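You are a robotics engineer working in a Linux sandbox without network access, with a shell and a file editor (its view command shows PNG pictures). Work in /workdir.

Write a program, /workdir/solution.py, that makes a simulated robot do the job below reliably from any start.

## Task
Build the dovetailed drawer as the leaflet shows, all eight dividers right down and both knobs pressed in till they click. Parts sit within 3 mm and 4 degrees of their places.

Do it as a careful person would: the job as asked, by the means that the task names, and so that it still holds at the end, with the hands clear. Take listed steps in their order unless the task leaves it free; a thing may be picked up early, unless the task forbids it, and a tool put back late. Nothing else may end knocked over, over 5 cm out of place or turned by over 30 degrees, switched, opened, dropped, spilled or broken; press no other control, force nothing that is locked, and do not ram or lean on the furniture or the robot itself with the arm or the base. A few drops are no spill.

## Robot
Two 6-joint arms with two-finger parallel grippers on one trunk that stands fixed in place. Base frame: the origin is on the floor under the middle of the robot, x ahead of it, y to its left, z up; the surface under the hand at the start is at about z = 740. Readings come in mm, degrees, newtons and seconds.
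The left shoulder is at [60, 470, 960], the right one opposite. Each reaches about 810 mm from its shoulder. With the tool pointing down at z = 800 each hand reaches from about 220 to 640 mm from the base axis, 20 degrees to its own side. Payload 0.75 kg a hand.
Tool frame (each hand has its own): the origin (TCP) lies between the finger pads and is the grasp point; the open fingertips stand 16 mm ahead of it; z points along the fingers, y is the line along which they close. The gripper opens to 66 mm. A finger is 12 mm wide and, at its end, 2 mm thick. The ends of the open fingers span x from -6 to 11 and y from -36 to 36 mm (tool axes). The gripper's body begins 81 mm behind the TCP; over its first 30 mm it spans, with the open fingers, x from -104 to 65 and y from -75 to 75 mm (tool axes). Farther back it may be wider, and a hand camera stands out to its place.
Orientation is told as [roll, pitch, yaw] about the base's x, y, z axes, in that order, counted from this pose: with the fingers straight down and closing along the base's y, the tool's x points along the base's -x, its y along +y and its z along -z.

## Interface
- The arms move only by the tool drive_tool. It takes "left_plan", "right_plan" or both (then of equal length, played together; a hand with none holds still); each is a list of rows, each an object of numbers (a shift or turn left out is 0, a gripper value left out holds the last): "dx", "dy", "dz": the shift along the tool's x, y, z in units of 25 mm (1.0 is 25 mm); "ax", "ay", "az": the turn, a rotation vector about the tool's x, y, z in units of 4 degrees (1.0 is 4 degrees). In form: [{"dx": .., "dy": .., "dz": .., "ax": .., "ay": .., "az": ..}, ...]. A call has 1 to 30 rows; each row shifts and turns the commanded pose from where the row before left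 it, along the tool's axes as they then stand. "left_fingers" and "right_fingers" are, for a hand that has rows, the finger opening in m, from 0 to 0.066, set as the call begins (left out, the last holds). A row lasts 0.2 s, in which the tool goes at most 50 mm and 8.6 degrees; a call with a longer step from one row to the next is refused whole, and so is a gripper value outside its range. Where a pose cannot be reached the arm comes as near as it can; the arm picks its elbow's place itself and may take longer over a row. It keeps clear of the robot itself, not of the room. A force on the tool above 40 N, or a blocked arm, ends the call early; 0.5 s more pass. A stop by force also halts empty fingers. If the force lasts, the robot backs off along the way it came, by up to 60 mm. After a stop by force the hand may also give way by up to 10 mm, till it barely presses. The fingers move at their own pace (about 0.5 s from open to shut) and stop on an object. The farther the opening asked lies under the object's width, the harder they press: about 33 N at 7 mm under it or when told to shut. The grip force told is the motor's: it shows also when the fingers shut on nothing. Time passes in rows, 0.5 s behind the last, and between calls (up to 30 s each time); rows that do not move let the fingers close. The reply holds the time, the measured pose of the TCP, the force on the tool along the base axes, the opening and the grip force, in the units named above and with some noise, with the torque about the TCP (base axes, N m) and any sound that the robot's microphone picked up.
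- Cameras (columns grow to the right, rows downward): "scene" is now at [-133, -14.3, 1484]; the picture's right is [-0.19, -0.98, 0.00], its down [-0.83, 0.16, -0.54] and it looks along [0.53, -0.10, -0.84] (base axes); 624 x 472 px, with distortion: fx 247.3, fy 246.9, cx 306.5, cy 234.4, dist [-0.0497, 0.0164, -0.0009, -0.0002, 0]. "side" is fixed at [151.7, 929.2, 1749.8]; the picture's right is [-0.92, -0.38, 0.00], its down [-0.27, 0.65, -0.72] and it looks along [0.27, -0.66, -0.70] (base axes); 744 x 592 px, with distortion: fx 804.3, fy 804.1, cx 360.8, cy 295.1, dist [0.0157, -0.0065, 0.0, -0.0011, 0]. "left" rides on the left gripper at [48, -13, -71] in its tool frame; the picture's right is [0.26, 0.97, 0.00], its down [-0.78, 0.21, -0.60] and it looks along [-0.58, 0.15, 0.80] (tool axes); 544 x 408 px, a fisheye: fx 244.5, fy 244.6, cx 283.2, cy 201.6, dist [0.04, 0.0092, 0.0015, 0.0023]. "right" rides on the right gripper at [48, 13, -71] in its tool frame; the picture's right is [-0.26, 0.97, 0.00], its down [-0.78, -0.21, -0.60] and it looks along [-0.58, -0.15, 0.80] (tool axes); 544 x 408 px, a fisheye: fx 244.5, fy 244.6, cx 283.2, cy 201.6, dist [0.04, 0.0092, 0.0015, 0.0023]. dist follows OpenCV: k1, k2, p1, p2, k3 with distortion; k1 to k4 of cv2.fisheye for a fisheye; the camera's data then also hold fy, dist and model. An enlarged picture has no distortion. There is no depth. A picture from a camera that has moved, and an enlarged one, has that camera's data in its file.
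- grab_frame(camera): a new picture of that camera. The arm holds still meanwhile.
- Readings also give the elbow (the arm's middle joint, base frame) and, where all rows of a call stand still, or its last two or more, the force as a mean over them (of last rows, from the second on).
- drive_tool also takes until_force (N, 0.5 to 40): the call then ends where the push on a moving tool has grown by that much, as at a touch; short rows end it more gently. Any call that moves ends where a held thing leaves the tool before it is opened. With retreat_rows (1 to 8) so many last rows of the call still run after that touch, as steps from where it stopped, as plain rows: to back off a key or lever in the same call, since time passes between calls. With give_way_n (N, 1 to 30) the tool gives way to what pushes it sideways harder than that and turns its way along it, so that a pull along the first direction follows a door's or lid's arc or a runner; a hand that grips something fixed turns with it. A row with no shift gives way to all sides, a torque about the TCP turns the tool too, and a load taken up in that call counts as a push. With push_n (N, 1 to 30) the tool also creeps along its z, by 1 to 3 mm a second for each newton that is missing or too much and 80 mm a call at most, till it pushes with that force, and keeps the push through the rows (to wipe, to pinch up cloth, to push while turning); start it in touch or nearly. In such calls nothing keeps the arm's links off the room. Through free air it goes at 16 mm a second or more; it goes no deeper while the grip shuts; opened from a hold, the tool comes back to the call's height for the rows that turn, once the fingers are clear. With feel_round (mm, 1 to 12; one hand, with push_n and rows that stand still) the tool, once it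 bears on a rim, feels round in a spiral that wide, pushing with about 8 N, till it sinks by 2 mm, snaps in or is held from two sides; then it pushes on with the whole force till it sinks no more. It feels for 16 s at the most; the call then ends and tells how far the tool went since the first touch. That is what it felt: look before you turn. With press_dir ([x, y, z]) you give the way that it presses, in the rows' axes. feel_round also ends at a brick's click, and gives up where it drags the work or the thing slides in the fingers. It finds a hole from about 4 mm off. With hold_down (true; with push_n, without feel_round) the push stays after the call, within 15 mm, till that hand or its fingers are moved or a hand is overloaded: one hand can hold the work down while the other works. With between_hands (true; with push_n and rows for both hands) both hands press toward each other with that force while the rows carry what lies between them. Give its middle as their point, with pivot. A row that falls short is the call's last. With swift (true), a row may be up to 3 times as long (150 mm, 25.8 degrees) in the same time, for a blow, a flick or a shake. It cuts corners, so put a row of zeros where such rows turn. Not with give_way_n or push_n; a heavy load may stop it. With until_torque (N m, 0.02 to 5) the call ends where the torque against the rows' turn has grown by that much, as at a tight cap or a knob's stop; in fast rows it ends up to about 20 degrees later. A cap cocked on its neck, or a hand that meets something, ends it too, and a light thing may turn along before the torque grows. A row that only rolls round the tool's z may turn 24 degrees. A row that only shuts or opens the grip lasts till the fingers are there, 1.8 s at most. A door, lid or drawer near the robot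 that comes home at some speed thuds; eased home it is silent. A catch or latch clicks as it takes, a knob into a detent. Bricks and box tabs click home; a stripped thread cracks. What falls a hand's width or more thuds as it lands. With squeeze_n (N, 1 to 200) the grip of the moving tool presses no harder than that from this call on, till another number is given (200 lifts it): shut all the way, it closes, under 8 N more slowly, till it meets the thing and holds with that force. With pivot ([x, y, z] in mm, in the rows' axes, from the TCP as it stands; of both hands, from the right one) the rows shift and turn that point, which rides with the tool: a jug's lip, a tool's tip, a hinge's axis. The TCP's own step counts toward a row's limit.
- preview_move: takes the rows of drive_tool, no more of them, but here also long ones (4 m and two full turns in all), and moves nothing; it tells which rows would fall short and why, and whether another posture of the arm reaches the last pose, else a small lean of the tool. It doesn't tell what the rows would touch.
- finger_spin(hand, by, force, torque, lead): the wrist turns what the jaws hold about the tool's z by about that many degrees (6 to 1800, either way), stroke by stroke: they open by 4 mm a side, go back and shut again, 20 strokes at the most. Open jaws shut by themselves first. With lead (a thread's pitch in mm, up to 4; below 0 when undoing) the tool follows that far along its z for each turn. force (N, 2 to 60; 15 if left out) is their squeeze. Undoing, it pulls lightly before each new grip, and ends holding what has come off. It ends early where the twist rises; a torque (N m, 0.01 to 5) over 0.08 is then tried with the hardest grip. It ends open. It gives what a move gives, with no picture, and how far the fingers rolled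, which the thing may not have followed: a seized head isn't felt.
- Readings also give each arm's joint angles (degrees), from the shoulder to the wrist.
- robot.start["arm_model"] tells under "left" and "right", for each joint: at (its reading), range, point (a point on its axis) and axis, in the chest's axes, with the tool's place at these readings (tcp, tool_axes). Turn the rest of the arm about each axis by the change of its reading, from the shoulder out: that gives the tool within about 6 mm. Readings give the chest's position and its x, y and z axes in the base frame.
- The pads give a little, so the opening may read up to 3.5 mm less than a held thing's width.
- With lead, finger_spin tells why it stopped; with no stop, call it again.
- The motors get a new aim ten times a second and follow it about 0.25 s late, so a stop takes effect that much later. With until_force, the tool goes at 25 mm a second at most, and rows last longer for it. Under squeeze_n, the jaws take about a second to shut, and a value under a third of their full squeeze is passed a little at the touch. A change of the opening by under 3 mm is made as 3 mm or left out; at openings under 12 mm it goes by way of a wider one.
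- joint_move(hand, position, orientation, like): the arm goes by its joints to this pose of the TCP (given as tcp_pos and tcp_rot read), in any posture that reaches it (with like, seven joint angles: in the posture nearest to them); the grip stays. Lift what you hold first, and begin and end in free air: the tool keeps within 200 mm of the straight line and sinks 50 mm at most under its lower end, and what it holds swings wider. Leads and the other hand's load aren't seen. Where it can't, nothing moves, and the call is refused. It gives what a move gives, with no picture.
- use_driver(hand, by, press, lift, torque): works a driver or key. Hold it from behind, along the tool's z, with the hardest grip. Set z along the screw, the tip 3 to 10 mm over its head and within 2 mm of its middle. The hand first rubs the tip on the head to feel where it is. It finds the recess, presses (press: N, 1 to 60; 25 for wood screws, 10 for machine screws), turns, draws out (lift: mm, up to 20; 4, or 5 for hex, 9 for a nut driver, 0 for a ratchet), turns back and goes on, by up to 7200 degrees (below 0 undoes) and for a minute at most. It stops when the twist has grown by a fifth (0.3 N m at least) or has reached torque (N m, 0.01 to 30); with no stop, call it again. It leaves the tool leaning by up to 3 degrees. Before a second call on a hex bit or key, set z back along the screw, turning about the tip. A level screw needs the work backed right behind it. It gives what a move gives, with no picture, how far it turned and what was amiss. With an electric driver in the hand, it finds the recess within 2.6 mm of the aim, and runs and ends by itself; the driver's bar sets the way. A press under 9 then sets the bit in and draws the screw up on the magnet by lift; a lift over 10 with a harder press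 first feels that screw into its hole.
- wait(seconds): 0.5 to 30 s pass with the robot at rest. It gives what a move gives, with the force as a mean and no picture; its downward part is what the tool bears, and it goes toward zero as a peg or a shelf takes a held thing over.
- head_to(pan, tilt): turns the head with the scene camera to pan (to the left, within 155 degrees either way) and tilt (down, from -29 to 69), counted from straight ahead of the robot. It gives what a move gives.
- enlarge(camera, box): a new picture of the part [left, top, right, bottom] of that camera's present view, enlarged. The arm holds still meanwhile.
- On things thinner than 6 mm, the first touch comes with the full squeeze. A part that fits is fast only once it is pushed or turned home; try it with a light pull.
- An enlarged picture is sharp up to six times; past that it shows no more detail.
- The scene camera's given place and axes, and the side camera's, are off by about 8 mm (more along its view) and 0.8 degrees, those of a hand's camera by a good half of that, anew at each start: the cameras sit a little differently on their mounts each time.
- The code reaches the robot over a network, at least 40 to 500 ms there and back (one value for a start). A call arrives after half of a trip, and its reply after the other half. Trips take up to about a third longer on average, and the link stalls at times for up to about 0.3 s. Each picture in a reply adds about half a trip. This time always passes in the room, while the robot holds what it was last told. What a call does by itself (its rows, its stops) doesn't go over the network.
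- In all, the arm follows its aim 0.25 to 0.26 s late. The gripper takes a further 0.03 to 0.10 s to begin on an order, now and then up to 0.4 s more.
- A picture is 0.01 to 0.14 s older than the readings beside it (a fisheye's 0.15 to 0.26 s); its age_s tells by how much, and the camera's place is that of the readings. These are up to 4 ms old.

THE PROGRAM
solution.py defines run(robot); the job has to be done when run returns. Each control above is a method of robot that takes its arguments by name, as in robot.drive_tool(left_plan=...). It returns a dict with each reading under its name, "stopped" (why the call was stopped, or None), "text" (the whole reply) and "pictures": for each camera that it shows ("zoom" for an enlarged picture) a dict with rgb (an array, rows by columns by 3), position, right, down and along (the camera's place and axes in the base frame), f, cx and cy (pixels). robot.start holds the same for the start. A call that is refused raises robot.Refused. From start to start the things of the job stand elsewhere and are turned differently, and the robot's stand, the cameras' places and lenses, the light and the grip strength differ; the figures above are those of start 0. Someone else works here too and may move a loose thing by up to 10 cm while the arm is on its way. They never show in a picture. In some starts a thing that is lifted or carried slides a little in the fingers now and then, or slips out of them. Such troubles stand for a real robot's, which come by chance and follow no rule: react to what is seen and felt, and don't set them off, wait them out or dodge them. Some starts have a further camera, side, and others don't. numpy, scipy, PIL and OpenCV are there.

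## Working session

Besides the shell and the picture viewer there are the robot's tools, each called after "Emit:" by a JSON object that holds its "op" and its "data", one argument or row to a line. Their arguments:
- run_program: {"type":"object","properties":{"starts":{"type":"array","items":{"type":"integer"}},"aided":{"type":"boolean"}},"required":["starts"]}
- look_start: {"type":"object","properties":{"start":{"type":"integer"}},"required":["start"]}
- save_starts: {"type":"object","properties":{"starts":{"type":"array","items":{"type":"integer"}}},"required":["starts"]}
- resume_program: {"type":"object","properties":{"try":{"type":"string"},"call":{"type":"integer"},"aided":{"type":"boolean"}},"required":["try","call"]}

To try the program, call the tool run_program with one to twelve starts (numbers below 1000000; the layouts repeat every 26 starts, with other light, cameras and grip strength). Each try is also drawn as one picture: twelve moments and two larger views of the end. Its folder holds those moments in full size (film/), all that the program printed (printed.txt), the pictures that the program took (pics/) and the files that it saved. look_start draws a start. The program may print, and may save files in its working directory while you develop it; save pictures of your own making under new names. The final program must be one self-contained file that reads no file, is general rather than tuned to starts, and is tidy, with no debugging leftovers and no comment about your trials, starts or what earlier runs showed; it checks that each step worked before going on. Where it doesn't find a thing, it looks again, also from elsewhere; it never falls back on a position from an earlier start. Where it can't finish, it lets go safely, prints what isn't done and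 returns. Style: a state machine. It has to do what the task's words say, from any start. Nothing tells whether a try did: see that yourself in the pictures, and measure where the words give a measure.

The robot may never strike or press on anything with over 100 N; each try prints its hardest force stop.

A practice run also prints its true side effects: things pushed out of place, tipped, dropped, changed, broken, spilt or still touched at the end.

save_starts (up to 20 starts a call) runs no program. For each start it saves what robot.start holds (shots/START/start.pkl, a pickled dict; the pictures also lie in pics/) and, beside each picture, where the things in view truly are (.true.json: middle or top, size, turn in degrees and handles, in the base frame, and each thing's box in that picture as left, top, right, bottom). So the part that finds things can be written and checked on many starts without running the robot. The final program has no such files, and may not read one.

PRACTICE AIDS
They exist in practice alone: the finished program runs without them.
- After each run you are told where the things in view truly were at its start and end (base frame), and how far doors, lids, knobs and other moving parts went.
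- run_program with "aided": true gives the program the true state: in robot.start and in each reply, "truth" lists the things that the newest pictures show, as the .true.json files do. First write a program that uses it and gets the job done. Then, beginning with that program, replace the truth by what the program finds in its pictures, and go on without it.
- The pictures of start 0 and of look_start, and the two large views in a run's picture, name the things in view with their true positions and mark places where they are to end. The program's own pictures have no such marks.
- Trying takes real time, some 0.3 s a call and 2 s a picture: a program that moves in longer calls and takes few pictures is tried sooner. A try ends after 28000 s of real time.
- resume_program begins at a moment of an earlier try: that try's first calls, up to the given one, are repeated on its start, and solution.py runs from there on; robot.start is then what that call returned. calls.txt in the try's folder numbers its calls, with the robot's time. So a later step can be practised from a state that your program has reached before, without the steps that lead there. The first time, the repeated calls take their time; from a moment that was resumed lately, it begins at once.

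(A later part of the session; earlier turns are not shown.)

```bash
cd /workdir; cat dev/f_bench.py dev/g_drag.py dev/h_grasp.py
```

```text
# ---------------------------------------------------------------- what stands on the table

BOARDS = ("side", "back", "face")
STANDS = {"long_holder", "short_holder", "tray"}
HOSTS = dict(side=["bottom"], back=["side"], face=["side"], knob=["face"], long=["side"], short=["back", "face"])
HEAD_POSES = ((0, 52), (8, 44), (-8, 58))
SLIP = leeway(np.array([3, 0, 3]), np.array([0, 3, 0]))
GIVE = leeway(np.array([0.5, 0.3, 0.5]), np.array([0.3, 0.4, 0.3]))


def stand(kind, place=(0, 0, 0)):
    return Body(kind, flat(*(EZ * TABLE + place)))


def brightness(views, body):
    """Of the top of a board."""
    points = carry(body.T, [(x, 0, WALL) for x in range(-90, 91, 10)])
    seen = [view.colours(view.pixels(points)[None])[0][view.inside(view.pixels(points))] for view in views]
    return np.median(np.vstack(seen).sum(1))


def face_right_way(views, board):
    """Turns a board end for end if the grooves show in the other rim of its top."""
    grooves, rim = LONG_AT if board.kind == "side" else SHORT_AT, THICKNESS[board.kind] / 2 - 1.5
    points = carry(board.T, [(x + step, y, WALL) for x in grooves for y in (rim, -rim) for step in (-8, 0, 8)])
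    contrast = np.zeros(2)
    for view in views:
        uv = view.pixels(points).reshape(-1, 6, 2)
        seen = (view.inside(uv, 2) & (view.hits(view.screens, points) > 1).reshape(-1, 6)).all(1)
        rgb = view.colours(uv)[seen].reshape(-1, 2, 3, 3)
        contrast += np.linalg.norm(rgb[:, :, 1] - rgb[:, :, ::2].mean(2), axis=2).sum(0)
    if contrast[1] > contrast[0]:
        board.T = board.T @ flat(0, 0, 0, np.pi)


class Bench:
    """Keeps track of all parts by looking."""

    def __init__(self, rig):
        self.rig = rig
        self.bottom, self.back, self.face = stand("bottom"), stand("back"), stand("face")
        self.sides = [stand("side"), stand("side")]
        self.longs = [stand("long", (0, y, SLOT_FLOOR)) for y in slots(3)]
        self.shorts = [stand("short", (0, y, SLOT_FLOOR)) for y in slots(5)]
        self.knobs = [stand("knob", (7.8, y, 20)) for y in (-30, 30)]
        # Things that stand on the table by themselves, each followed by what it carries.
        self.groups = [[stand("short_holder")] + self.shorts, [stand("long_holder")] + self.longs, [self.bottom],
                       [self.back], [self.face], self.sides[:1], self.sides[1:], [stand("tray")] + self.knobs]
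        self.bodies = [body for group in self.groups for body in group]
        self.camera = self.whole = self.table_rim = None
        self.surveyed, self.head_turns = False, 0
        self.built, self.confirmed, self.bottom.place = self.group_of(self.bottom), set(), np.eye(4)

    def group_of(self, body):
        return next(group for group in self.groups if body in group)

    def seat(self, kind, place):
        """The true pose of a place in the drawer: each of its ends lies where the part that takes it stands."""
        ends, half = [], SOLIDS[kind].high[0]
        for end in carry(place, [(-half, 0, 0), (half, 0, 0)]):
            host = min((body for body in self.built if body.kind in HOSTS[kind]),
                       key=lambda body: np.linalg.norm(body.place[:3, 3] - end))
            ends.append(carry(host.T @ inverse(host.place), end))
        x, y, _ = ends[1] - ends[0]
        return flat(*np.mean(ends, axis=0)[:2], TABLE + place[2, 3], np.arctan2(y, x))

    def aim_head(self):
        """Each call takes the head to another of its poses."""
        pan, tilt = HEAD_POSES[self.head_turns % len(HEAD_POSES)]
        self.head_turns += 1
        self.rig.call("head_to", pan=pan, tilt=tilt)
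        picture = self.rig.picture("scene")
        self.camera = Frame(camera_pose(picture))
        self.whole = View(picture, self.camera)

    def zoom(self, points):
        """An enlarged view from the head that takes in these points."""
        uv, size = self.whole.pixels(np.array(points, float)), np.array([self.whole.width, self.whole.height])
        half = size / 2 * np.clip((np.ptp(uv, axis=0) / size).max(), 1 / 6, 1)
        middle = np.clip((uv.min(0) + uv.max(0)) / 2, half, size - half)
        picture = self.rig.picture("scene", np.r_[middle - half, middle + half].round())
        return View(picture, self.camera, [Body("deck", np.eye(4), DECK)] + self.rig.left.bodies() + self.rig.right.bodies())

    def zoom_on(self, bodies, margin=12):
        return self.zoom(np.vstack([body.corners(margin) for body in bodies]))

    def hand_view(self, arm):
        picture = self.rig.picture(arm.hand)
        arm.read_camera(camera_pose(picture))
        return View(picture, Frame(arm.pose @ arm.mount), arm.fingers(arm.pose))

    def survey(self):
        """Finds everything on the table; the first time, also the true height and tilt of the head's camera."""
        first = not self.surveyed
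        if first:
            self.aim_head()
        views = [self.zoom(box((225, 900), ys, (TABLE, TABLE + WALL))) for ys in ((190, 660), (-235, 235), (-660, -190))]
        top, found = TopView(views, (230, -660), (840, 660)), []
        self.table_rim = top.table_rim
        for group in sorted(self.groups, key=lambda group: len(self.built) == 1 or group is not self.built):
            support = find(top, group, found, 6, 20 * first, known=not first, turnable=first or group is not self.built)
            if support < 0.47 and group[-1].kind in SOLIDS.keys() - STANDS:
                raise Trouble(f"no {group[-1].kind} is to be seen")
            found += group
        if [self.back] in self.groups and [self.face] in self.groups and brightness(views, self.back) < brightness(views, self.face):
            self.back.T, self.face.T = self.face.T, self.back.T
        fit = Fit(views, found)
        if first:
            fit.free([self.camera], self.camera.T, leeway(np.array([8, 8, 20]), 0.8))
        for group in self.groups:
            fit.slide(group, 30, 4)
        fit.refine((5, 4, 3, 2, 1, 0.8))
        for group in self.groups:
            if group[0].kind in BOARDS:
                face_right_way(views, group[0])
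        self.surveyed = True
        return fit

    def anchor(self):
        """Shifts the head's camera, and all that it has seen, to where the arms' readings have them."""
        shift = np.mean([arm.chain.tool(q)[:3, 3] - arm.calibration.tool(q)[:3, 3]
                         for arm in self.rig.arms for q in [arm.calibration.last]], axis=0) * (1, 1, 0)
        for thing in self.bodies + [self.camera]:
            thing.T = pose(shift) @ thing.T
        for arm in self.rig.arms:
            arm.calibration.state[:3] += shift
        self.table_rim = self.table_rim + shift[:2]

    def locate(self, group, reach):
        """Searches for a thing round its last place, with the head's camera."""
        centre, size = group[0].T[:2, 3], reach + np.linalg.norm(group[0].solid.high[:2])
        view = self.zoom(box(*np.c_[centre - size, centre + size], (TABLE, TABLE + WALL)))
        top = TopView([view], centre - reach, centre + reach, self.table_rim)
        if find(top, group, [body for body in self.bodies if body not in group], 3, known=True, turnable=False) < 0.45:
            raise Trouble(f"the {group[0].kind} is not where it should be")

    def look(self, arm, focus=(), doubts=None, need=None):
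        """Looks with the hand, and with the head at the focus; fits the hand, its load and the things near it.

        Doubts give wider freedoms to some bodies, in their own axes. The focus, the load and the needed body must show."""
        views, doubts = [self.hand_view(arm)], doubts or {}
        if focus:
            views.append(self.zoom_on(focus))
        tool, load = arm.pose, [arm.held] if arm.held else []
        pads = tool @ pose(EZ * (TIP - 4))
        if load:
            fit = Fit(views[:1], load, self.bodies)
            fit.free(load, pads, SLIP)
            fit.solve(bias=0.02)
        near = [b for b in self.bodies if np.linalg.norm((b.T - tool)[:2, 3]) < 310 or b in focus]
        fit = Fit(views, near, self.bodies)
        hand = fit.free([views[0].camera] + views[0].screens + load, pose(tool[:3, 3]), arm.calibration.doubt(arm.q))
        groups = sorted((group for group in self.groups if any(body in near for body in group)),
                        key=lambda group: min(np.linalg.norm(body.T[:3, 3] - tool[:3, 3]) for body in group))
        for group in groups[:1]:
            fit.slide(group, 2, 0.7)
        for body, freedoms in doubts.items():
            fit.free([body], body.T @ pose((body.solid.low + body.solid.high) / 2), freedoms)
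        coarse = len(fit.value)
        for group in groups[1:]:
            fit.slide(group, 2, 0.7)
        fit.solve(coarse)
        for body in self.built[1:5]:
            fit.slide([body], 0.6, 0.2)
        if load:
            fit.free(load, pads, GIVE)
        fit.refine((1.2, 0.8))
        for bodies in (near, load, [body for body in focus if body not in load], [need] if need else []):
            support, points = fit.support(bodies)
            if support < 0.38 and points > 20:
                fit.undo()
                raise Trouble(f"the {bodies[0].kind} is not where it should be")
        arm.calibration.learn(views[0].camera.T @ inverse(arm.mount), fit.covariance[hand, hand])
        if load:
            arm.grip = inverse(arm.pose) @ arm.held.T
        self.settle([body for body in self.confirmed if body not in doubts])
        return fit

    def settle(self, bodies):
        """Once the four walls stand, the other parts of the drawer go by them."""
        if self.face in self.confirmed:
            first, *frames = [wall.T @ inverse(wall.place) for wall in self.built[1:5]]
            self.bottom.T = nudged(first, sum(twist(first, frame) for frame in frames) / 4)
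        for body in bodies:
            if body.kind in ("knob", "long", "short"):
                body.T = self.seat(body.kind, body.place)

    def confirm(self, part):
        """The part is home."""
        self.confirmed.add(part)
        if part.kind in BOARDS:
            part.T = flat(*part.T[:2, 3], TABLE, yaw_of(part.T))
        self.settle([part])

    def slack(self):
        """How much farther apart the back and the face stand than the bottom is wide."""
        return (inverse(self.face.T) @ self.back.T)[1, 3] - 2 * SHOULDER - (THICKNESS["back"] + THICKNESS["face"]) / 2

    def take_out(self, part):
        """The part no longer stands where it stood."""
        self.confirmed.discard(part)
        self.group_of(part).remove(part)
        self.groups = [group for group in self.groups if group]


# ---------------------------------------------------------------- sliding the bottom to the work place

def spots(xs, ys, step=30):
    """Points over a rectangle, as complex numbers."""
    x, y = (np.linspace(a, b, int((b - a) / step) + 2) for a, b in (xs, ys))
    return (x[:, None] + 1j * y).ravel()


class Room:
    """The free room round places on the table, which are given as complex numbers."""

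    LOW, SIZE = np.array([100, -700]), (450, 700)

    def __init__(self, bodies):
        taken = TopView.filled([body.corners() for body in bodies], self.LOW, self.SIZE)
        free, inside = (cv2.distanceTransform(cells, cv2.DIST_L2, 3) for cells in (1 - taken, taken))
        self.map = (free - inside) * TopView.CELL

    def lack(self, places, wanted):
        i, j = (((v - low) / TopView.CELL).astype(int).clip(0, size - 1)
                for v, low, size in zip((places.real, places.imag), self.LOW, self.SIZE))
        return np.maximum(wanted - self.map[i, j], 0)


class Sliding:
    """The bottom is too wide to grip. A fingertip presses on it and drags it, and the rest trails behind."""

    TOUCHES = np.array([0, 100, -100, 100 + 60j, 100 - 60j, -100 + 60j, -100 - 60j])
    TRAIL = np.array([1e6, 450, 450, 350, 350, 350, 350])
    RIM = np.array([p for p in spots((-120, 120), (-75, 75), 20) if abs(p.real) > 119 or abs(p.imag) > 74])
    WITH_SIDES = spots((-140, 140), (-84, 84), 14)
    WITH_BOARDS = np.r_[spots((-140, 140), (-95, 95)), spots((-85, 85), (-145, -95))]

    def __init__(self, bench):
        loose = [body for body in bench.bodies if body is not bench.bottom]
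        self.room, self.later_room = Room(loose), Room([body for body in loose if body.kind != "side"])
        self.shoulders = np.array([complex(*arm.chain.shoulder[:2]) for arm in bench.rig.arms])
        self.place, self.yaw = complex(*bench.bottom.T[:2, 3]), yaw_of(bench.bottom.T)

    def site_cost(self, place, yaw):
        """Low where both arms reach all of the drawer, with its face to the right and room round it."""
        yaw = wrap(yaw, np.pi)
        cost = (((place.real - 383) / 12) ** 2 + ((378 - place.real).clip(0) / 5) ** 2 + ((place.imag + 15) / 45) ** 2
                + (yaw / (6 * DEG)) ** 2)
        for room, shape in ((self.room, self.WITH_SIDES), (self.later_room, self.WITH_BOARDS)):
            cost = cost + (room.lack(place[:, None] + np.exp(1j * yaw)[:, None] * shape, 16).max(1) / 4) ** 2
        return cost

    def outcome(self, touches, shifts):
        """The cost of each row of drags, and the bottom's place and yaw after the first of them."""
        count = len(touches)
        place, yaw, cost, first = np.full(count, self.place), np.full(count, self.yaw), np.zeros(count), None
        least = self.room.lack(self.place + np.exp(1j * self.yaw) * self.RIM, 16)
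        shares = np.linspace(0, 1, 7)
        for touch, shift in zip(touches.T, shifts.T):
            lever = self.TOUCHES[touch] * np.exp(1j * yaw)
            fingers = (place + lever)[:, None] + shift[:, None] * shares
            angle = np.angle((lever + 1e-6) * np.conj(shift))[:, None]
            turned = 2 * np.arctan(np.tan(angle / 2) * np.exp(-np.outer(abs(shift) / self.TRAIL[touch], shares))) - angle
            places, yaws = fingers - lever[:, None] * np.exp(1j * turned), yaw[:, None] + turned
            rims = places[..., None] + np.exp(1j * yaws)[..., None] * self.RIM
            crowding = (self.room.lack(rims, 16) - least).max((1, 2)).clip(0) + (215 - rims.real.min((1, 2))).clip(0) / 3
            reach = abs(fingers[:, :, None] - self.shoulders).max(1).min(1)
            strain = (reach - 630).clip(0) / 10 + self.room.lack(fingers, 45).max(1) / 3
            cost += (crowding / 3) ** 2 + (strain ** 2 + 1 + abs(shift) / 150) * (abs(shift) > 1)
            place, yaw = places[:, -1], yaws[:, -1]
            first = first or (place, yaw)
        return cost + self.site_cost(place, yaw), first

    def plan(self):
        """The next drag (from, to, and the pose to be expected), or None if the bottom lies well."""
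        dice, count = np.random.default_rng(0), 1200
        touches = dice.integers(len(self.TOUCHES), size=(count, 3))
        used = np.arange(3) <= dice.integers(3, size=(count, 1))
        shifts = dice.normal(size=(count, 3, 2)) @ (70, 70j) * used
        for spread in np.geomspace(50, 4, 16):
            best = np.argsort(self.outcome(touches, shifts)[0] + dice.uniform(0, spread / 5, count))[np.arange(count) % 150]
            touches, shifts = touches[best], shifts[best]
            shifts[150:] += dice.normal(size=(count - 150, 3, 2)) @ (spread, spread * 1j) * (shifts[150:] != 0) / 2
        costs, (places, yaws) = self.outcome(touches, shifts)
        k = np.argmin(costs)
        self.cost, self.best = self.site_cost(np.array([self.place]), np.array([self.yaw]))[0], costs[k]
        if self.cost < costs[k] + 1.5:
            return None
        start = self.place + self.TOUCHES[touches[k, 0]] * np.exp(1j * self.yaw)
        ends = [np.array([p.real, p.imag, TABLE + FLOOR]) for p in (start, start + shifts[k, 0])]
        return *ends, flat(places[k].real, places[k].imag, TABLE, yaws[k])


# ---------------------------------------------------------------- grasps

def clearance(T, openings, points):
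    """The room between the gripper at this pose and these points, for each opening."""
    local = carry(inverse(T), points)
    local = local[np.linalg.norm(local + 50 * EZ, axis=1) < 140]
    if not len(local):
        return np.full(len(openings), 50.0)
    palm = min(PALM.depth(local).min(), carry(T, np.vstack(PALM.corners))[:, 2].min() - TABLE) - 4
    local[:, 1] = abs(local[:, 1])
    return np.array([min(palm, FINGERS[1].depth(local - EY * opening / 2).min()) for opening in openings])


def edge_points(bodies):
    deck = np.array([(178, y, 832) for y in range(-600, 600, 4)])
    return np.vstack([deck] + [carry(body.T, body.solid.point[::2]) for body in bodies])


def leanings(point, roll_deg=0, aside=0):
    """Tool poses that put the fingertips on a point from above, leaning along x by different angles.

    With aside it is the tip of the open finger toward -y, and with roll the tool also points toward +y."""
    return [pose(point, turn(EX * roll_deg * DEG) @ turn(EY * tilt * DEG) @ turn(EZ * yaw) @ DOWN)
            @ pose((-2.5, aside * np.cos(yaw), -TIP)) for tilt in range(-55, 56, 5) for yaw in (0, np.pi)]


class Grasp:
    """A hold on a part that serves both where the part stands and at its seat."""

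    # The height of the fingertips in the part's frame, and their places along it, between grooves and notches.
    PLACES = dict(side=(WALL - 24, (-19.5, 19.5)), back=(WALL - 26, (-19.7, 19.7, -59, 59)),
                  face=(WALL - 26, (-19.7, 19.7, -59, 59)), long=(DIVIDER - 17, (-19.7, 19.7)),
                  short=(DIVIDER - 14, (-19.5, 19.5, -16, 16, -23, 23)), knob=(-3.5, (-19,)))
    MARGINS = np.array([11, 9, 7, 5, 3.5])

    def __init__(self, arm, hold, flip, cost):
        self.arm, self.hold, self.flip, self.cost = arm, hold, flip, cost
        self.opening = self.release = None

    @staticmethod
    def holds(kind):
        """Tool poses in the part's frame, each with its cost."""
        height, offsets = Grasp.PLACES[kind]
        return [(hold, 16 * (1 + hold[2, 2]) + (offset / 30) ** 2) for offset in offsets for hold in leanings((offset, 0, height))]

    @classmethod
    def plan(cls, arms, part, seat, bodies):
        flips = [np.eye(4)] + [flat(0, 0, 0, np.pi)] * (part.kind in ("long", "short"))
        grasps = []
        for arm in arms:
            for hold, cost in cls.holds(part.kind):
                cost += arm.strain(lifted(part.T @ hold, 50))
                if cost < 60:
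                    grasps += [cls(arm, hold, flip, cost + arm.strain(lifted(seat @ flip @ hold, 65))) for flip in flips]
        points, best = edge_points([body for body in bodies if body is not part]), None
        openings = THICKNESS[part.kind] + 2 * cls.MARGINS
        for grasp in sorted(grasps, key=lambda grasp: grasp.cost):
            if best and grasp.cost > best.cost:
                break
            rooms = [np.minimum(cls.MARGINS, clearance(T @ grasp.hold, openings, points)) for T in (part.T, seat @ grasp.flip)]
            grasp.opening, grasp.release = (openings[np.argmax(room)] for room in rooms)
            grasp.cost += sum((max(0, 7 - room.max()) / 1.5) ** 2 for room in rooms)
            best = min(best or grasp, grasp, key=lambda grasp: grasp.cost)
        return best if best and best.cost < 80 else None
```

```bash
cd /workdir; cat dev/i_build.py
```

```text
# ---------------------------------------------------------------- the job

class Job:
    """A seat in the drawer, given in the bottom's frame, and the part that is to go there."""

    def __init__(self, name, kind, place):
        self.name, self.kind, self.place = name, kind, place
        self.part = self.grasp = None
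        self.flip = np.eye(4)
        self.troubles = self.mends = 0


def leaflet():
    """The seats in the leaflet's order. The face goes to the robot's right."""
    quarter, front = np.pi / 2, SHOULDER + THICKNESS["face"]
    return ([Job("the far side", "side", flat(SIDE_AT, 0, 0, quarter)),
             Job("the near side", "side", flat(-SIDE_AT, 0, 0, -quarter)),
             Job("the back", "back", flat(0, SHOULDER + THICKNESS["back"] / 2, 0, np.pi)),
             Job("the face", "face", flat(0, -SHOULDER - THICKNESS["face"] / 2, 0))]
            + [Job(f"knob {k + 1}", "knob", flat(x, -front, HOLE_HEIGHT, quarter)) for k, x in enumerate((HOLE_AT, -HOLE_AT))]
            + [Job(f"long divider {k + 1}", "long", flat(0, y, FLOOR)) for k, y in enumerate(LONG_AT)]
            + [Job(f"short divider {k + 1}", "short", flat(x, 0, FLOOR, quarter)) for k, x in enumerate(SHORT_AT[::-1])])


class Builder:
    """The state machine: each state does a step, checks it, and returns the next state."""

    MOST_TROUBLES, MOST_MENDS, MOST_DRAGS = 10, 3, 12
    SWAY = 2.5

    def __init__(self, robot):
        self.rig = Rig(robot)
        self.bench = Bench(self.rig)
        self.jobs, self.done, self.arm, self.drags = leaflet(), [], None, 0
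        self.calibrated = self.inspected = False

    def step(self, state):
        try:
            return state()
        except Trouble as trouble:
            print(f"{self.job.name}: {trouble}")
            self.job.troubles += 1
            if state == self.give_up:
                return None
            return self.recover if self.job.troubles <= self.MOST_TROUBLES else self.give_up

    # ---- helpers

    @property
    def job(self):
        return self.jobs[0] if self.jobs else self.done[-1]

    @property
    def seat(self):
        return self.bench.seat(self.job.kind, self.job.place) @ self.job.flip

    def use(self, arm):
        """Sends the other arm out of the way."""
        if self.arm not in (None, arm):
            self.arm.travel(self.arm.rest)
        self.arm = arm
        return arm

    def tool_for(self, shift=(0, 0, 0), pitch=0.0):
        """The tool's pose at which the held part lies at its seat, shifted and pitched in the seat's axes."""
        return self.seat @ pose(shift, turn(EY * pitch)) @ inverse(self.arm.grip)

    def offset(self):
        """Where the part lies from its seat, in the seat's axes."""
        T = inverse(self.seat) @ self.job.part.T
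        return np.r_[T[:3, 3], turn_of(T)]

    def end_heights(self):
        """How high the part's two ends stand over its seat."""
        half = min(self.job.part.solid.high[0], SIDE_AT)
        return carry(inverse(self.seat) @ self.job.part.T, [(-half, 0, 0), (half, 0, 0)])[:, 2]

    def on_tails(self):
        """Whether the part is a board that has taken both tails; lifting it then would lift the drawer."""
        return (self.job.kind in ("back", "face") and np.linalg.norm(self.offset()[:2]) < 8
                and self.end_heights().max() < WALL - 4)

    def move(self, shift, step=2.0, learning=0.0):
        """Moves the held part to a place near its seat; gives where it has got to."""
        self.arm.line(self.tool_for(shift), step, learning=learning)
        return self.offset()

    def home_in(self, via, shift, tolerance=0.5):
        self.arm.home_in(self.tool_for(via), self.tool_for(shift), tolerance)

    def look(self):
        """Looks at the held part and the drawer; gives where the part lies from its seat."""
        self.bench.look(self.arm, [self.job.part] + self.bench.built)
        return self.offset()

    def lower(self, heights, across=0.0):
        """Slides the held part down in stages, and wiggles it where it does not follow."""
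        for height in heights:
            wiggle = ((0, 0), (0, 1.5), (0, -1.5), (2, 0), (-2, 0), (0, 0))
            if all(self.move((x, across + y, height), 4)[2] > max(height, 0) + 5 for x, y in wiggle):
                raise Trouble("it sticks on the way down")

    def approach(self, body, holds, opening):
        """Takes an empty hand over the easiest of these tool poses, which are in the body's axes; gives it."""
        points = edge_points([other for other in self.bench.bodies if other is not body])

        def cost(arm, hold):
            room = clearance(body.T @ hold, [opening], points)[0]
            return (arm.strain(lifted(body.T @ hold, 60)) + 16 * (1 + hold[2, 2]) + (max(0, 3 - room) / 2) ** 2
                    + 3 * (arm is not self.arm))

        arm, hold = min(((arm, hold) for arm in self.rig.arms for hold in holds), key=lambda option: cost(*option))
        self.use(arm).travel(arm.overhead(body.T @ hold), opening)
        arm.jump(arm.planned)
        self.bench.look(arm, self.bench.built, need=body)
        return hold

    # ---- making ready

    def begin(self):
        for arm in self.rig.arms:
            arm.jump(arm.rest)
        return self.survey

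    def survey(self):
        for arm in self.rig.arms:
            if apart(arm.pose, arm.rest)[0] > 40:
                arm.travel(arm.rest)
        self.bench.survey()
        if self.arm and self.arm.held:
            return self.bring
        return self.choose if len(self.bench.built) > 1 else self.slide_bottom if self.calibrated else self.calibrate

    def calibrate(self):
        """Each hand looks over the parts from two places; then all that the head has seen is tied to the arms."""
        for arm in self.rig.arms:
            x, y, _ = self.bench.bottom.T[:3, 3]
            for back, aside, height, yaw in ((150, 170, 190, -10), (110, 110, 130, -35)):
                place = flat(max(x - back, 310), y + arm.side * aside, TABLE + height, arm.side * yaw * DEG)
                self.use(arm).travel(place @ pose(axes=DOWN), 66)
                self.bench.look(arm)
        self.bench.anchor()
        self.calibrated = True
        return self.slide_bottom

    def slide_bottom(self):
        bottom, drag = self.bench.bottom, Sliding(self.bench).plan()
        if drag is None or self.drags >= 12:
            bottom.T = flat(*bottom.T[:3, 3], wrap(yaw_of(bottom.T), np.pi))
            return self.choose
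        self.drags += 1
        start, end, expected = drag
        reach = {arm: max(np.linalg.norm((p - arm.chain.shoulder)[:2]) for p in (start, end)) for arm in self.rig.arms}
        arm = self.use(min(reach, key=lambda arm: reach[arm] - 25 * (arm is self.arm)))
        outward = np.arctan2(*((start + end) / 2 - arm.chain.shoulder)[1::-1])
        axes = turn(EZ * outward) @ turn(-EY * np.arcsin(max(0, reach[arm] - 555) / 216)) @ DOWN
        touch = pose(start, axes) @ pose(-EZ * TIP)
        arm.travel(arm.overhead(touch), opening=0)
        self.bench.look(arm, [bottom])
        arm.line(lifted(touch, 12))
        arm.line(lifted(touch, 3), 5, learning=0)
        arm.send([arm.aim] * 4, push_n=12)
        shares = np.linspace(0, 1, int(np.linalg.norm(end - start) / 8) + 3)[1:]
        arm.send([pose((end - start) * share) @ arm.aim for share in np.r_[shares, 1]], push_n=12)
        arm.back_off(EZ * 100)
        bottom.T = expected
        self.bench.locate([bottom], 60)
        return self.slide_bottom

    # ---- fetching a part

    def choose(self):
        if not self.jobs:
            return self.inspect
        job, bench = self.job, self.bench
        if job.part in bench.built:
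            return self.revisit
        return self.plan_grasp([part for part in bench.bodies if part.kind == job.kind and part not in bench.built])

    def plan_grasp(self, parts):
        job, bench = self.job, self.bench
        options = [(Grasp.plan(self.rig.arms, part, bench.seat(job.kind, job.place), bench.bodies), part) for part in parts]
        options = [(grasp, part) for grasp, part in options if grasp]
        if not options:
            raise Trouble("no hand can take it")
        job.grasp, job.part = min(options, key=lambda option: option[0].cost)
        return self.reach

    def reach(self):
        part, grasp = self.job.part, self.job.grasp
        arm = self.use(grasp.arm)
        arm.travel(arm.overhead(part.T @ grasp.hold), grasp.opening)
        arm.jump(arm.planned)
        self.bench.look(arm, [part])
        return self.take

    def take(self):
        arm, job, part, grasp = self.arm, self.job, self.job.part, self.job.grasp
        above = part.corners()[:, 2].max() + 6 - arm.lowest(part.T @ grasp.hold)
        arm.line(lifted(part.T @ grasp.hold, above), 10, learning=0.7)
        self.bench.look(arm, doubts={part: leeway(np.array([1.5, 0.5, 0]), np.array([0, 0, 0.3]))}, need=part)
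        arm.line(part.T @ grasp.hold, 6)
        arm.set_fingers(0)
        if not arm.grips(part):
            raise Trouble("the fingers have missed it")
        self.bench.take_out(part)
        arm.held, arm.grip, job.flip = part, inverse(grasp.hold), grasp.flip
        if self.on_tails():
            return self.lower_board
        self.lift_out()
        self.bench.look(arm)
        return self.bring

    def lift_out(self):
        """Lifts the held part; a side or a knob at its seat is first drawn back."""
        arm, outward = self.arm, dict(side=-EY, knob=-EX).get(self.job.kind)
        if outward is not None and np.linalg.norm(self.offset()[:3]) < 14:
            arm.line(pose(self.seat[:3, :3] @ outward * 16) @ arm.pose, 3, learning=0)
        arm.line(arm.overhead(arm.pose), 10, learning=0)

    def bring(self):
        arm, kind = self.arm, self.job.kind
        shift = dict(side=-20 * EY, knob=-30 * EX, back=-10 * EY, face=-10 * EY).get(kind, np.zeros(3))
        arm.travel(arm.overhead(self.tool_for(shift)))
        self.look()
        return dict(side=self.stand_side, back=self.start_board, face=self.start_board, knob=self.start_knob,
                    long=self.start_divider, short=self.start_divider)[kind]

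    # ---- fitting it

    def stand_side(self):
        """Standing by itself, the side has its groove at just the tongue's height."""
        self.move((0, -16, 9), 10, 0.3)
        self.look()
        self.home_in((0, -13, 8), (0, -9, 3), 0.7)
        if self.move((0, -8, -2), 1.5)[2] > 4:
            raise Trouble("it does not come down on the table")
        return self.release

    def start_board(self):
        self.move((0, -5, WALL + 10), 6, 0.3)
        self.look()
        self.home_in((0, -3.5, WALL + 10), (0, -0.6, WALL + 2.5))
        self.move((0, -0.2, WALL - 10), 1.5)
        self.look()
        if not self.on_tails():
            raise Trouble("it stands on the tails")
        return self.lower_board

    def lower_board(self):
        """On the way the board draws the sides out a little, as it would else catch on the bottom's edge."""
        self.lower([height for height in (36, 26) if height < self.offset()[2]] + [17], -0.5)
        corners = carry(inverse(self.seat) @ self.bench.bottom.T, box((-115, 115), (-SHOULDER, SHOULDER), [0]))
        gap = corners[:, 1].min() - self.job.part.solid.high[1]
        across = self.move((0, min(0, gap) - 3.5 - self.job.troubles % 3, 17), 1)[1] + 1.2
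        self.move((0, across, 17), 1)
        self.lower((6, -2), across)
        self.move((0, 3, -1), 1)
        self.look()
        if self.end_heights().max() > 3:
            raise Trouble("it is not down")
        return self.release

    def start_divider(self):
        """One end goes first while the wrist sways, so that each end finds its groove under a light load."""
        arm, rim = self.arm, WALL - FLOOR
        lead = np.sign((self.seat[:3, 3] - arm.chain.shoulder) @ self.seat[:3, 0]) * (-1) ** (self.job.troubles // 2)

        def swayed(along, sway, height):
            T = self.tool_for((along * lead, 0, rim + height), lead * 5 / self.job.part.solid.high[0])
            wrist = T[:3, 3] - arm.chain.palm * T[:3, 2]
            return about(wrist, self.seat[:3, 0] * sway * self.SWAY / (wrist[2] - TABLE - WALL)) @ T

        arm.line(swayed(-2, -1, 14), 6)
        self.look()
        arm.home_in(swayed(-2, -1, 14), swayed(-0.6, -1, 8), 0.8)
        for k, height in enumerate(range(5, -14, -3)):
            arm.line(swayed(np.interp(height, (-2, 2), (1.2, -0.6)), (-1) ** k, height), 1.0, learning=0)
            if self.offset()[2] > rim + height + 9:
                raise Trouble("it stands on the rim")
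        self.look()
        if self.end_heights().max() > rim - 4:
            raise Trouble("one end stands on the rim")
        return self.lower_divider

    def lower_divider(self):
        self.lower((20, 8, -3))
        self.look()
        if self.end_heights().max() > 8:
            raise Trouble("it is not down")
        return self.release

    def start_knob(self):
        self.move((-22, 0, 5), 10, 0.3)
        for _ in range(2):
            self.look()
            self.home_in((-21, 0, 2), (-13, 0, 0))
        self.move((0, 0, 0), 1.5)
        offset = self.look()
        if offset[0] < -5 or np.hypot(*offset[1:3]) > 2:
            raise Trouble("the peg has missed the hole")
        return self.release

    def release(self):
        arm, job = self.arm, self.job
        arm.set_fingers(job.grasp.release)
        arm.held, job.part.place, job.mends = None, job.place @ job.flip, 0
        self.bench.built.append(job.part)
        arm.line(arm.overhead(arm.pose), 10)
        return self.check

    # ---- checking it, and pushing it home

    def revisit(self):
        """Takes a hand back over a part that is in the drawer."""
        if apart(self.arm.pose, self.seat)[0] > 170:
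            self.approach(self.job.part, leanings((0, 0, WALL)), self.arm.opening)
        return self.check

    def check(self):
        job, part, bench = self.job, self.job.part, self.bench
        if job.kind == "side":
            part.T, doubt = flat(*part.T[:2, 3], TABLE, yaw_of(part.T)), leeway(np.array([1.5, 3, 0]), np.array([0, 0, 1]))
        elif job.kind == "knob":
            doubt = leeway(np.array([5, 0.5, 0.5]), 1)
        else:
            doubt = leeway(np.array([1, 1, 3 + 0.6 * abs(self.offset()[2])]), np.array([0, 1.5, 0.4]))
        bench.look(self.arm, bench.built, {part: doubt}, part)
        mend = self.mend_for(*self.offset()[:3])
        if mend is None:
            bench.confirm(part)
            self.done.append(self.jobs.pop(0))
            return self.choose
        job.mends += 1
        if mend == self.retake or job.mends > self.MOST_MENDS:
            return self.retake
        return mend

    def mend_for(self, along, across, height):
        """The state that brings a part home from where it lies; None if it is home."""
        kind = self.job.kind
        if kind == "side":
            return self.retake if abs(along) > 3 else self.push_wall if across < -1.2 else None
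        if kind == "knob":
            return self.retake if along < -9 or np.hypot(across, height) > 3 else self.pinch_knob if along < -0.7 else None
        highest = self.end_heights().max()
        if highest > 2:
            return self.press_down if highest < self.job.part.solid.high[2] - 4 else self.retake
        return self.push_wall if kind == "face" and self.bench.slack() > 2.3 else None

    def push_wall(self):
        """One fingertip pushes low on the outside, while the other stays clear of what is inside.

        The trunk leaves no room to push on the near side, so the bottom is pushed into it from the far side."""
        part, bench, (along, across) = self.job.part, self.bench, self.offset()[:2]
        wall, height, roll = (bench.built[1], 8, 9) if part.kind == "side" else (part, 28, 32)
        outside = wall.solid.low[1]
        hold = self.approach(wall, leanings((0, outside - 7, height), roll, 33), 66)
        arm, start = self.arm, wall.T @ hold
        arm.line(lifted(start, 12), 10, learning=0.7)
        arm.line(start, 4)
        arm.line(pose(wall.T[:3, 1] * (13 - across)) @ start, 1.5, learning=0)
        pushed = (arm.pose[:3, 3] - start[:3, 3]) @ wall.T[:3, 1] - 7
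        arm.line(pose(-wall.T[:3, 1] * 12) @ arm.planned, 3, learning=0)
        arm.line(arm.overhead(arm.planned), 10)
        put(bench.built, pose(wall.T[:3, 1] * max(0, pushed + across * (wall is part))) @ bench.bottom.T)
        part.T = self.seat @ pose(EX * along)
        return self.revisit

    def pinch_knob(self):
        """One finger goes inside the face and one behind the knob, so that the drawer isn't pushed along."""
        knob = self.job.part
        middle = (THICKNESS["face"] - self.offset()[0] + knob.solid.low[0]) / 2
        knob.T = self.seat @ pose(EX * self.offset()[0])
        hold = self.approach(knob, [flat(middle, 0, 0, np.pi / 2) @ T for T in leanings((0, 0, -6))], 66)
        self.arm.line(knob.T @ hold, 6)
        self.arm.set_fingers(0, 6)
        self.arm.set_fingers(66)
        self.arm.line(self.arm.overhead(self.arm.planned), 10)
        knob.T = self.seat
        return self.check

    def press_down(self):
        """The shut fingers press on the higher end, or near the middle."""
        part, (first, second) = self.job.part, self.end_heights()
        along = 19.5 if abs(first - second) < 3 else np.sign(second - first) * (58 if part.kind == "short" else 98)
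        top = (along, 0, part.solid.high[2])
        hold = self.approach(part, [flat(*top, np.pi / 2) @ T for T in leanings((0, 0, 0))] + leanings(top), 0)
        self.arm.line(lifted(part.T @ hold, 10), 10, learning=0.7)
        self.arm.line(lifted(part.T @ hold, 2), 3, learning=0)
        self.arm.send([self.arm.aim] * 15, push_n=15)
        self.arm.back_off(EZ * 90)
        part.T = between(part.T, self.seat, 0.7)
        return self.check

    def retake(self):
        print(f"{self.job.name}: it is not at its seat")
        self.job.troubles += 1
        return self.plan_grasp([self.job.part]) if self.job.troubles <= self.MOST_TROUBLES else self.give_up

    # ---- ending, and getting out of trouble

    def inspect(self):
        """Checks the boards, knobs and dividers once more, now that all are in; the face comes last."""
        if self.inspected:
            return self.finish
        self.inspected, self.jobs, self.done = True, self.done[:3:-1] + self.done[2:4], self.done[:2]
        for job in self.jobs:
            job.mends = 0
        return self.choose

    def finish(self):
        self.use(None)
        print("The drawer is built.")
        return None

    def recover(self):
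        """Takes the hand, with what it holds, out of the work the way it came; then tries again."""
        arm = self.arm
        if arm is None:
            return self.survey
        if arm.held and not arm.grips(arm.held):
            self.bench.groups.append([arm.held])
            arm.held = None
        if arm.held and self.on_tails():
            return self.lower_board if self.job.troubles % 3 else self.release
        if arm.held:
            self.lift_out()
        else:
            if arm.opening > 3 and arm.squeeze > 5:
                arm.set_fingers(arm.opening + 12)
            arm.line(arm.overhead(arm.pose), 6, learning=0)
        arm.jump(arm.planned)
        return self.bring if arm.held and self.job.troubles % 3 else self.survey

    def give_up(self):
        print("Not done: " + ", ".join(job.name for job in self.jobs))
        return None


def run(robot):
    builder = Builder(robot)
    state = builder.begin
    while state:
        state = builder.step(state)
```

```bash
cd /workdir; cat dev/z_dev.py dev/off.py dev/mk.sh dev/rs.sh dev/pr.sh dev/sum.sh /tmp/x.py; ls runs | tail -12
```

```text
# ================================================================ dev harness
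import pickle,time,io,os,traceback
np.set_printoptions(precision=1,suppress=True,linewidth=200,floatmode='fixed',sign=' ')
D6=np.array([1,1,1,1/DEG,1/DEG,1/DEG])
class Proxy:
    def __init__(s,robot,n): s.r,s.n,s.start,s.Refused=robot,n,robot.start,robot.Refused
    def __getattr__(s,k):
        f=getattr(s.r,k)
        def g(**a):
            s.n+=1; r=f(**a)
            if r.get('stopped'): print('   STOP',s.n,r['stopped'])
            for key in r:
                if key not in s.r.start and key not in ('stopped','text','pictures','truth') and 'mean' not in key and 'allow a turn' not in key and k not in ('grab_frame','enlarge'): print('   NOTE',s.n,key,str(r[key])[:200])
            return r
        return g
import builtins
_LOG=open('log.txt','w') if __name__!='__main__' and 'load' not in globals() else None
def print(*a,**k):
    if _LOG: builtins.print(*a,**k,file=_LOG,flush=True)
    else: builtins.print(*a,**k)
def _shared():
    d={('solid',k):v for k,v in SOLIDS.items()}
    d.update({('cls',k):v for k,v in globals().items() if isinstance(v,type) and v.__module__==__name__})
    d.update({('f',k):v for k,v in FINGERS.items()}); d.update({('palm',0):PALM,('link',0):LINK,('deck',0):DECK})
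    return d
def dump(state,robot,name):
    ids={id(v):k for k,v in _shared().items()}; ids[id(robot)]=('robot',0)
    class P(pickle.Pickler):
        def persistent_id(s,o):
            if isinstance(o,np.ndarray) and o.ndim==3 and o.size>1e5: return ('big',0)
            return ids.get(id(o))
    with open(name,'wb') as f: P(f).dump(state)
def undump(f,robot):
    d=_shared(); d['robot',0]=robot; d['big',0]=None
    class U(pickle.Unpickler):
        def persistent_load(s,k): return d[tuple(k)]
    return U(f).load()
def draw(view,fit):
    im=np.clip(view.rgb,0,255).astype(np.uint8)[:,:,::-1].copy()
    for e in fit.edges:
        if e.view is view:
            for (u,v),s in zip(view.pixels(e.points()),e.support()):
                cv2.circle(im,(int(u*16),int(v*16)),12,(0,255,0) if s>.5 else (255,255,0) if s>.2 else (0,0,255),-1,cv2.LINE_AA,4)
    return im
CUR={}
def status():
    b=CUR.get('b'); o=''
    try:
        if b.arm and b.arm.held: o=' off '+str(b.offset()*D6)
    except Exception: pass
    return o
_look=Bench.look
def look(self,arm,*a,**k):
    T0,G0,t=arm.pose,arm.grip,time.time(); n=self.rig.robot.n
    if DUMP_LOOKS: dump((self,arm,a,k),self.rig.robot,f'lk_{n:04d}.pkl')
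    try: fit=_look(self,arm,*a,**k)
    except Trouble as e: print('  look',n,'FAILED',e); raise
    part=CUR['b'].jobs[0].part if CUR['b'].jobs else None
    print('  look',n,'corr',twist(T0,arm.pose)*D6,'sup',' '.join('%.2f'%fit.support(view=v)[0] for v in fit.views),*(['part %.2f/%d'%fit.support([part])] if part else []),*(['grip',twist(np.eye(4),arm.grip@inverse(G0))*D6] if arm.held else []),status(),'%.0fs'%(time.time()-t))
    with open('groups.txt','a') as f: f.write(repr((n,[(g[0].kind,round(float(fit.support(g)[0]),2),fit.support(g)[1]) for g in self.groups if fit.support(g)[1]]))+'\n')
    ims=[draw(v,fit) for v in fit.views]; h=ims[0].shape[0]
    cv2.imwrite(f'L_{n:04d}.jpg',np.hstack([cv2.resize(i,(i.shape[1]*h//i.shape[0],h),interpolation=cv2.INTER_AREA) for i in ims]),[1,88])
    return fit
Bench.look=look
_mend=Builder.mend_for
def mend_for(self,*a):
    m=_mend(self,*a); print('checked',self.job.name,self.offset()*D6,self.end_heights(),'slack %.1f'%self.bench.slack() if self.job.kind=='face' else '','->',m and m.__name__); return m
Builder.mend_for=mend_for
_follow=Arm.follow
def follow(self,path,*a,**k):
    q0=self.q
    try: _follow(self,path,*a,**k)
    finally:
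        with open('moves.txt','a') as f: f.write(repr((self.rig.robot.n,self.hand,k.get('learning',.3)>0,self.held.kind if self.held else '',[np.round(v/DEG,3).tolist() for v in (q0,path[-1],self.q,self.chain.joints(self.aim),self.heading*DEG)]))+'\n')
        if VERBOSE: print('  move',self.rig.robot.n,self.hand[0],len(path),'miss',twist(self.calibration.tool(path[-1]),self.pose)*D6,'F',np.round(self.rig.reply[self.hand+'_contact_force']),'w',self.opening,status())
Arm.follow=follow
VERBOSE=True; DUMP_LOOKS=True; RESUME=None; STOP=lambda b,state:False; PATCH=lambda b,state:state
def run(robot):
    t=time.time()
    if RESUME:
        robot=Proxy(robot,RESUME[1]); state=undump(io.BytesIO(RESUME[0]),robot); b=state.__self__
        CUR["b"]=b; state=PATCH(b,state)
    else:
        robot=Proxy(robot,0); b=Builder(robot); state=b.begin
    CUR['b']=b
    while state and not STOP(b,state):
        dump(state,robot,f'ck_{robot.n:04d}_{state.__name__}.pkl')
        print(f'[{robot.n}] {state.__name__}',b.jobs[0].name if b.jobs else '','t=%.0f real=%.0f'%(b.rig.reply['t'],time.time()-t))
        if state.__name__=='reach':
            g=b.job.grasp; print('  grasp',g.arm.hand,'tilt %.0f at %.0f open %.0f/%.0f cost %.1f'%(np.arcsin(g.hold[0,2])/DEG,carry(g.hold,(2.5,0,TIP))[0],g.opening,g.release,g.cost))
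        try: state=b.step(state) if hasattr(b,'step') else state()
        except Exception:
            print(traceback.format_exc()[-900:]); builtins.print(traceback.format_exc()[-400:]); break
    print('END real %.0f'%(time.time()-t)); builtins.print('END real %.0f left %d'%(time.time()-t,len(b.jobs)),[(j.name,j.troubles) for j in b.done+b.jobs if j.troubles])
import pickle,json,glob,time,sys,os
for _f in sorted(glob.glob('/workdir/dev/[a-y]_*.py')): exec(compile(open(_f).read(),_f,'exec'))
np.set_printoptions(precision=2,suppress=True,linewidth=200,floatmode='fixed',sign=' ')
def load(path):
    p=pickle.load(open(path+'.pkl','rb')) if os.path.exists(path+'.pkl') else json.load(open(path+'.json'))
    p['rgb']=cv2.imread(path+'.png')[:,:,::-1].copy(); return p
def start(n): return pickle.load(open(f'/workdir/shots/{n%26}/start.pkl','rb'))
def truth_things(n):
    th={}
    for f in glob.glob(f'/workdir/shots/{n%26}/pics/*.true.json'):
        for t in json.load(open(f))['things']: th[(t['name'],tuple(t['centre']))]=t
    return list(th.values())
def truth_bodies(n):
    out=[];L=[];S=[];K=[]
    for t in truth_things(n):
        x,y,_=t['centre'];a=t['yaw']*DEG;nm=t['name']
        if 'bottom' in nm: out.append(Body('bottom',flat(x,y,740,a)))
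        elif 'side' in nm: out.append(Body('side',flat(x,y,740,a-np.pi/2)))
        elif 'back' in nm: out.append(Body('back',flat(x,y,740,a)))
        elif 'face' in nm: out.append(Body('face',flat(x,y,740,a)))
        elif 'long' in nm: L.append((x,y,a))
        elif 'short' in nm: S.append((x,y,a))
        elif 'knob' in nm: K.append((x,y,a))
    for G,h,k,n_ in((L,'long_holder','long',3),(S,'short_holder','short',5)):
        G=np.array(G); c=G.mean(0); d=G[np.argmax(G[:,1])]-G[np.argmin(G[:,1])]; a=np.arctan2(-d[0],d[1])
        H=flat(c[0],c[1],740,a); out.append(Body(h,H))
        out+=[Body(k,H@pose((0,(i-(n_-1)/2)*35,8))) for i in range(n_)]
    c=np.mean(K,0); H=flat(c[0],c[1],740,c[2]+np.pi/2); out.append(Body('tray',H))
    out+=[Body('knob',H@pose((7.8,s*30,20))) for s in(-1,1)]
    return out
def draw(view,fit=None,bodies=None,scale=1,crop=None):
    im=np.clip(view.rgb,0,255).astype(np.uint8)[:,:,::-1].copy()
    if scale!=1: im=cv2.resize(im,None,fx=scale,fy=scale,interpolation=cv2.INTER_CUBIC)
    if fit is not None: es=[e for e in fit.edges if e.view is view]
    else:
        es=[e for e in(Edges(view,b,bodies,4) for b in bodies) if len(e)]
        for e in es: e.search(4)
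    for e in es:
        uv=(view.pixels(e.points())+.5)*scale-.5
        for (u,v),s in zip(uv,e.support()):
            cv2.circle(im,(int(u*16),int(v*16)),14,(0,255,0) if s>.5 else (255,255,0) if s>.2 else (0,0,255),-1,cv2.LINE_AA,4)
    return im
def montage(ims,cols,w=None,out='/workdir/pics/m.png'):
    if w: ims=[cv2.resize(i,None,fx=w/i.shape[1],fy=w/i.shape[1],interpolation=cv2.INTER_AREA) for i in ims]
    w=max(i.shape[1] for i in ims); rows=[]
    for k in range(0,len(ims),cols):
        r=ims[k:k+cols]; h=max(i.shape[0] for i in r)
        r=[cv2.copyMakeBorder(i,0,h-i.shape[0],0,w-i.shape[1],0) for i in r]+[np.zeros((h,w,3),np.uint8)]*(cols-len(r)); rows.append(np.hstack(r))
    cv2.imwrite(out,np.vstack(rows))
def plot(series,size=(460,330),title=''):
    im=np.full((size[1],size[0],3),255,np.uint8); P=np.vstack([np.c_[x,y] for x,y,*_ in series]); lo,hi=P.min(0),P.max(0); hi=hi+1e-9
    f=lambda x,y:np.c_[40+(np.array(x)-lo[0])/(hi[0]-lo[0])*(size[0]-50),size[1]-25-(np.array(y)-lo[1])/(hi[1]-lo[1])*(size[1]-45)].astype(np.int32)
    for (x,y,*o),c in zip(series,[(200,0,0),(0,0,220),(0,150,0),(0,140,200),(150,0,150),(90,90,90)]*5):
        p=f(x,y)
        if not o: cv2.polylines(im,[p],False,c,1,cv2.LINE_AA)
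        for q in p: cv2.circle(im,tuple(map(int,q)),2,c,-1)
    for t,at in((title,(60,14)),('%.2f'%lo[0],(35,size[1]-6)),('%.2f'%hi[0],(size[0]-50,size[1]-6)),('%.2f'%lo[1],(0,size[1]-25)),('%.2f'%hi[1],(0,25))): cv2.putText(im,t,at,0,.42,(0,0,0),1)
    return im
_draw=draw
exec(open('/workdir/dev/z_dev.py').read().split('CUR={}')[0]); draw=_draw
np.set_printoptions(precision=2,suppress=True,linewidth=200,floatmode='fixed',sign=' ')
def pic_files(d):
    calls=[int(l.split()[0]) for l in open(d+'/calls.txt') if 'grab_frame' in l or 'enlarge' in l]
    fs=sorted(glob.glob(d+'/pics/*.png'),key=lambda f:int(os.path.basename(f).split('_')[0]))
    return dict(zip(calls[::-1],fs[::-1]))
class Replay:
    """serves the pictures of a run from call n+1 on"""
    def __init__(s,d,n): s.d,s.n=d,n
    def pic(s):
        s.n+=1; f=pic_files(s.d)[s.n]; p=load(f[:-4]); p['position']=p.get('position'); return {'pictures':{f[:-4].split('_')[-1]:p}}
    def grab_frame(s,camera): return s.pic()
    def enlarge(s,camera,box): return s.pic()
def look_at(d,n):
    r=Replay(d,n); bench,arm,a,k=undump(open(f'{d}/lk_{n:04d}.pkl','rb'),r); return bench,arm,a,k
def checkpoint(f):
    return undump(open(f,'rb'),Replay(os.path.dirname(f),int(os.path.basename(f).split('_')[1])))
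#!/bin/bash
# mk.sh [extra files] : builds solution.py
cd /workdir/dev; cat [a-y]_*.py "$@" > ../solution.py; python -m py_compile ../solution.py && wc -l ../solution.py
#!/bin/bash
# rs.sh checkpoint.pkl [extra python file] : builds a solution.py that resumes from the checkpoint
cd /workdir; python - "$1" > /tmp/resume.py <<'P'
import sys,base64,zlib,os
f=sys.argv[1]; n=int(os.path.basename(f).split('_')[1])
print("import base64,zlib\nRESUME=(zlib.decompress(base64.b64decode(%r)),%d)"%(base64.b64encode(zlib.compress(open(f,'rb').read())),n))
P
dev/mk.sh z_dev.py /tmp/resume.py $2
#!/bin/bash
# pr.sh [from to] : print the newest run's log
d=$(ls -d /workdir/runs/* | tail -1); echo $d; sed -n "${1:-1},${2:-200}p" $d/log.txt | cut -c1-200
#!/bin/bash
# sum.sh NNN : troubles, mends and notes of a run
for d in /workdir/runs/$1_start*; do echo "== $(basename $d) $(tail -1 $d/log.txt)"; grep -n "^the \|^knob\|^long\|^short\|STOP\|out of reach\|Error\|Not done\|-> press\|-> retake\|NOTE.*\(thud\|slip\|left\b\)" $d/log.txt | grep -v "snap" | cut -c1-${2:-150} | head -${3:-10}; done
STOP=lambda b,s: b.rig.robot.n>1000 or sum(j.troubles for j in b.done+b.jobs)>7
031_start5
031_start6
032_start6
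033_start6
034_start10
034_start11
034_start3
034_start5
034_start6
034_start7
034_start8
034_start9
```

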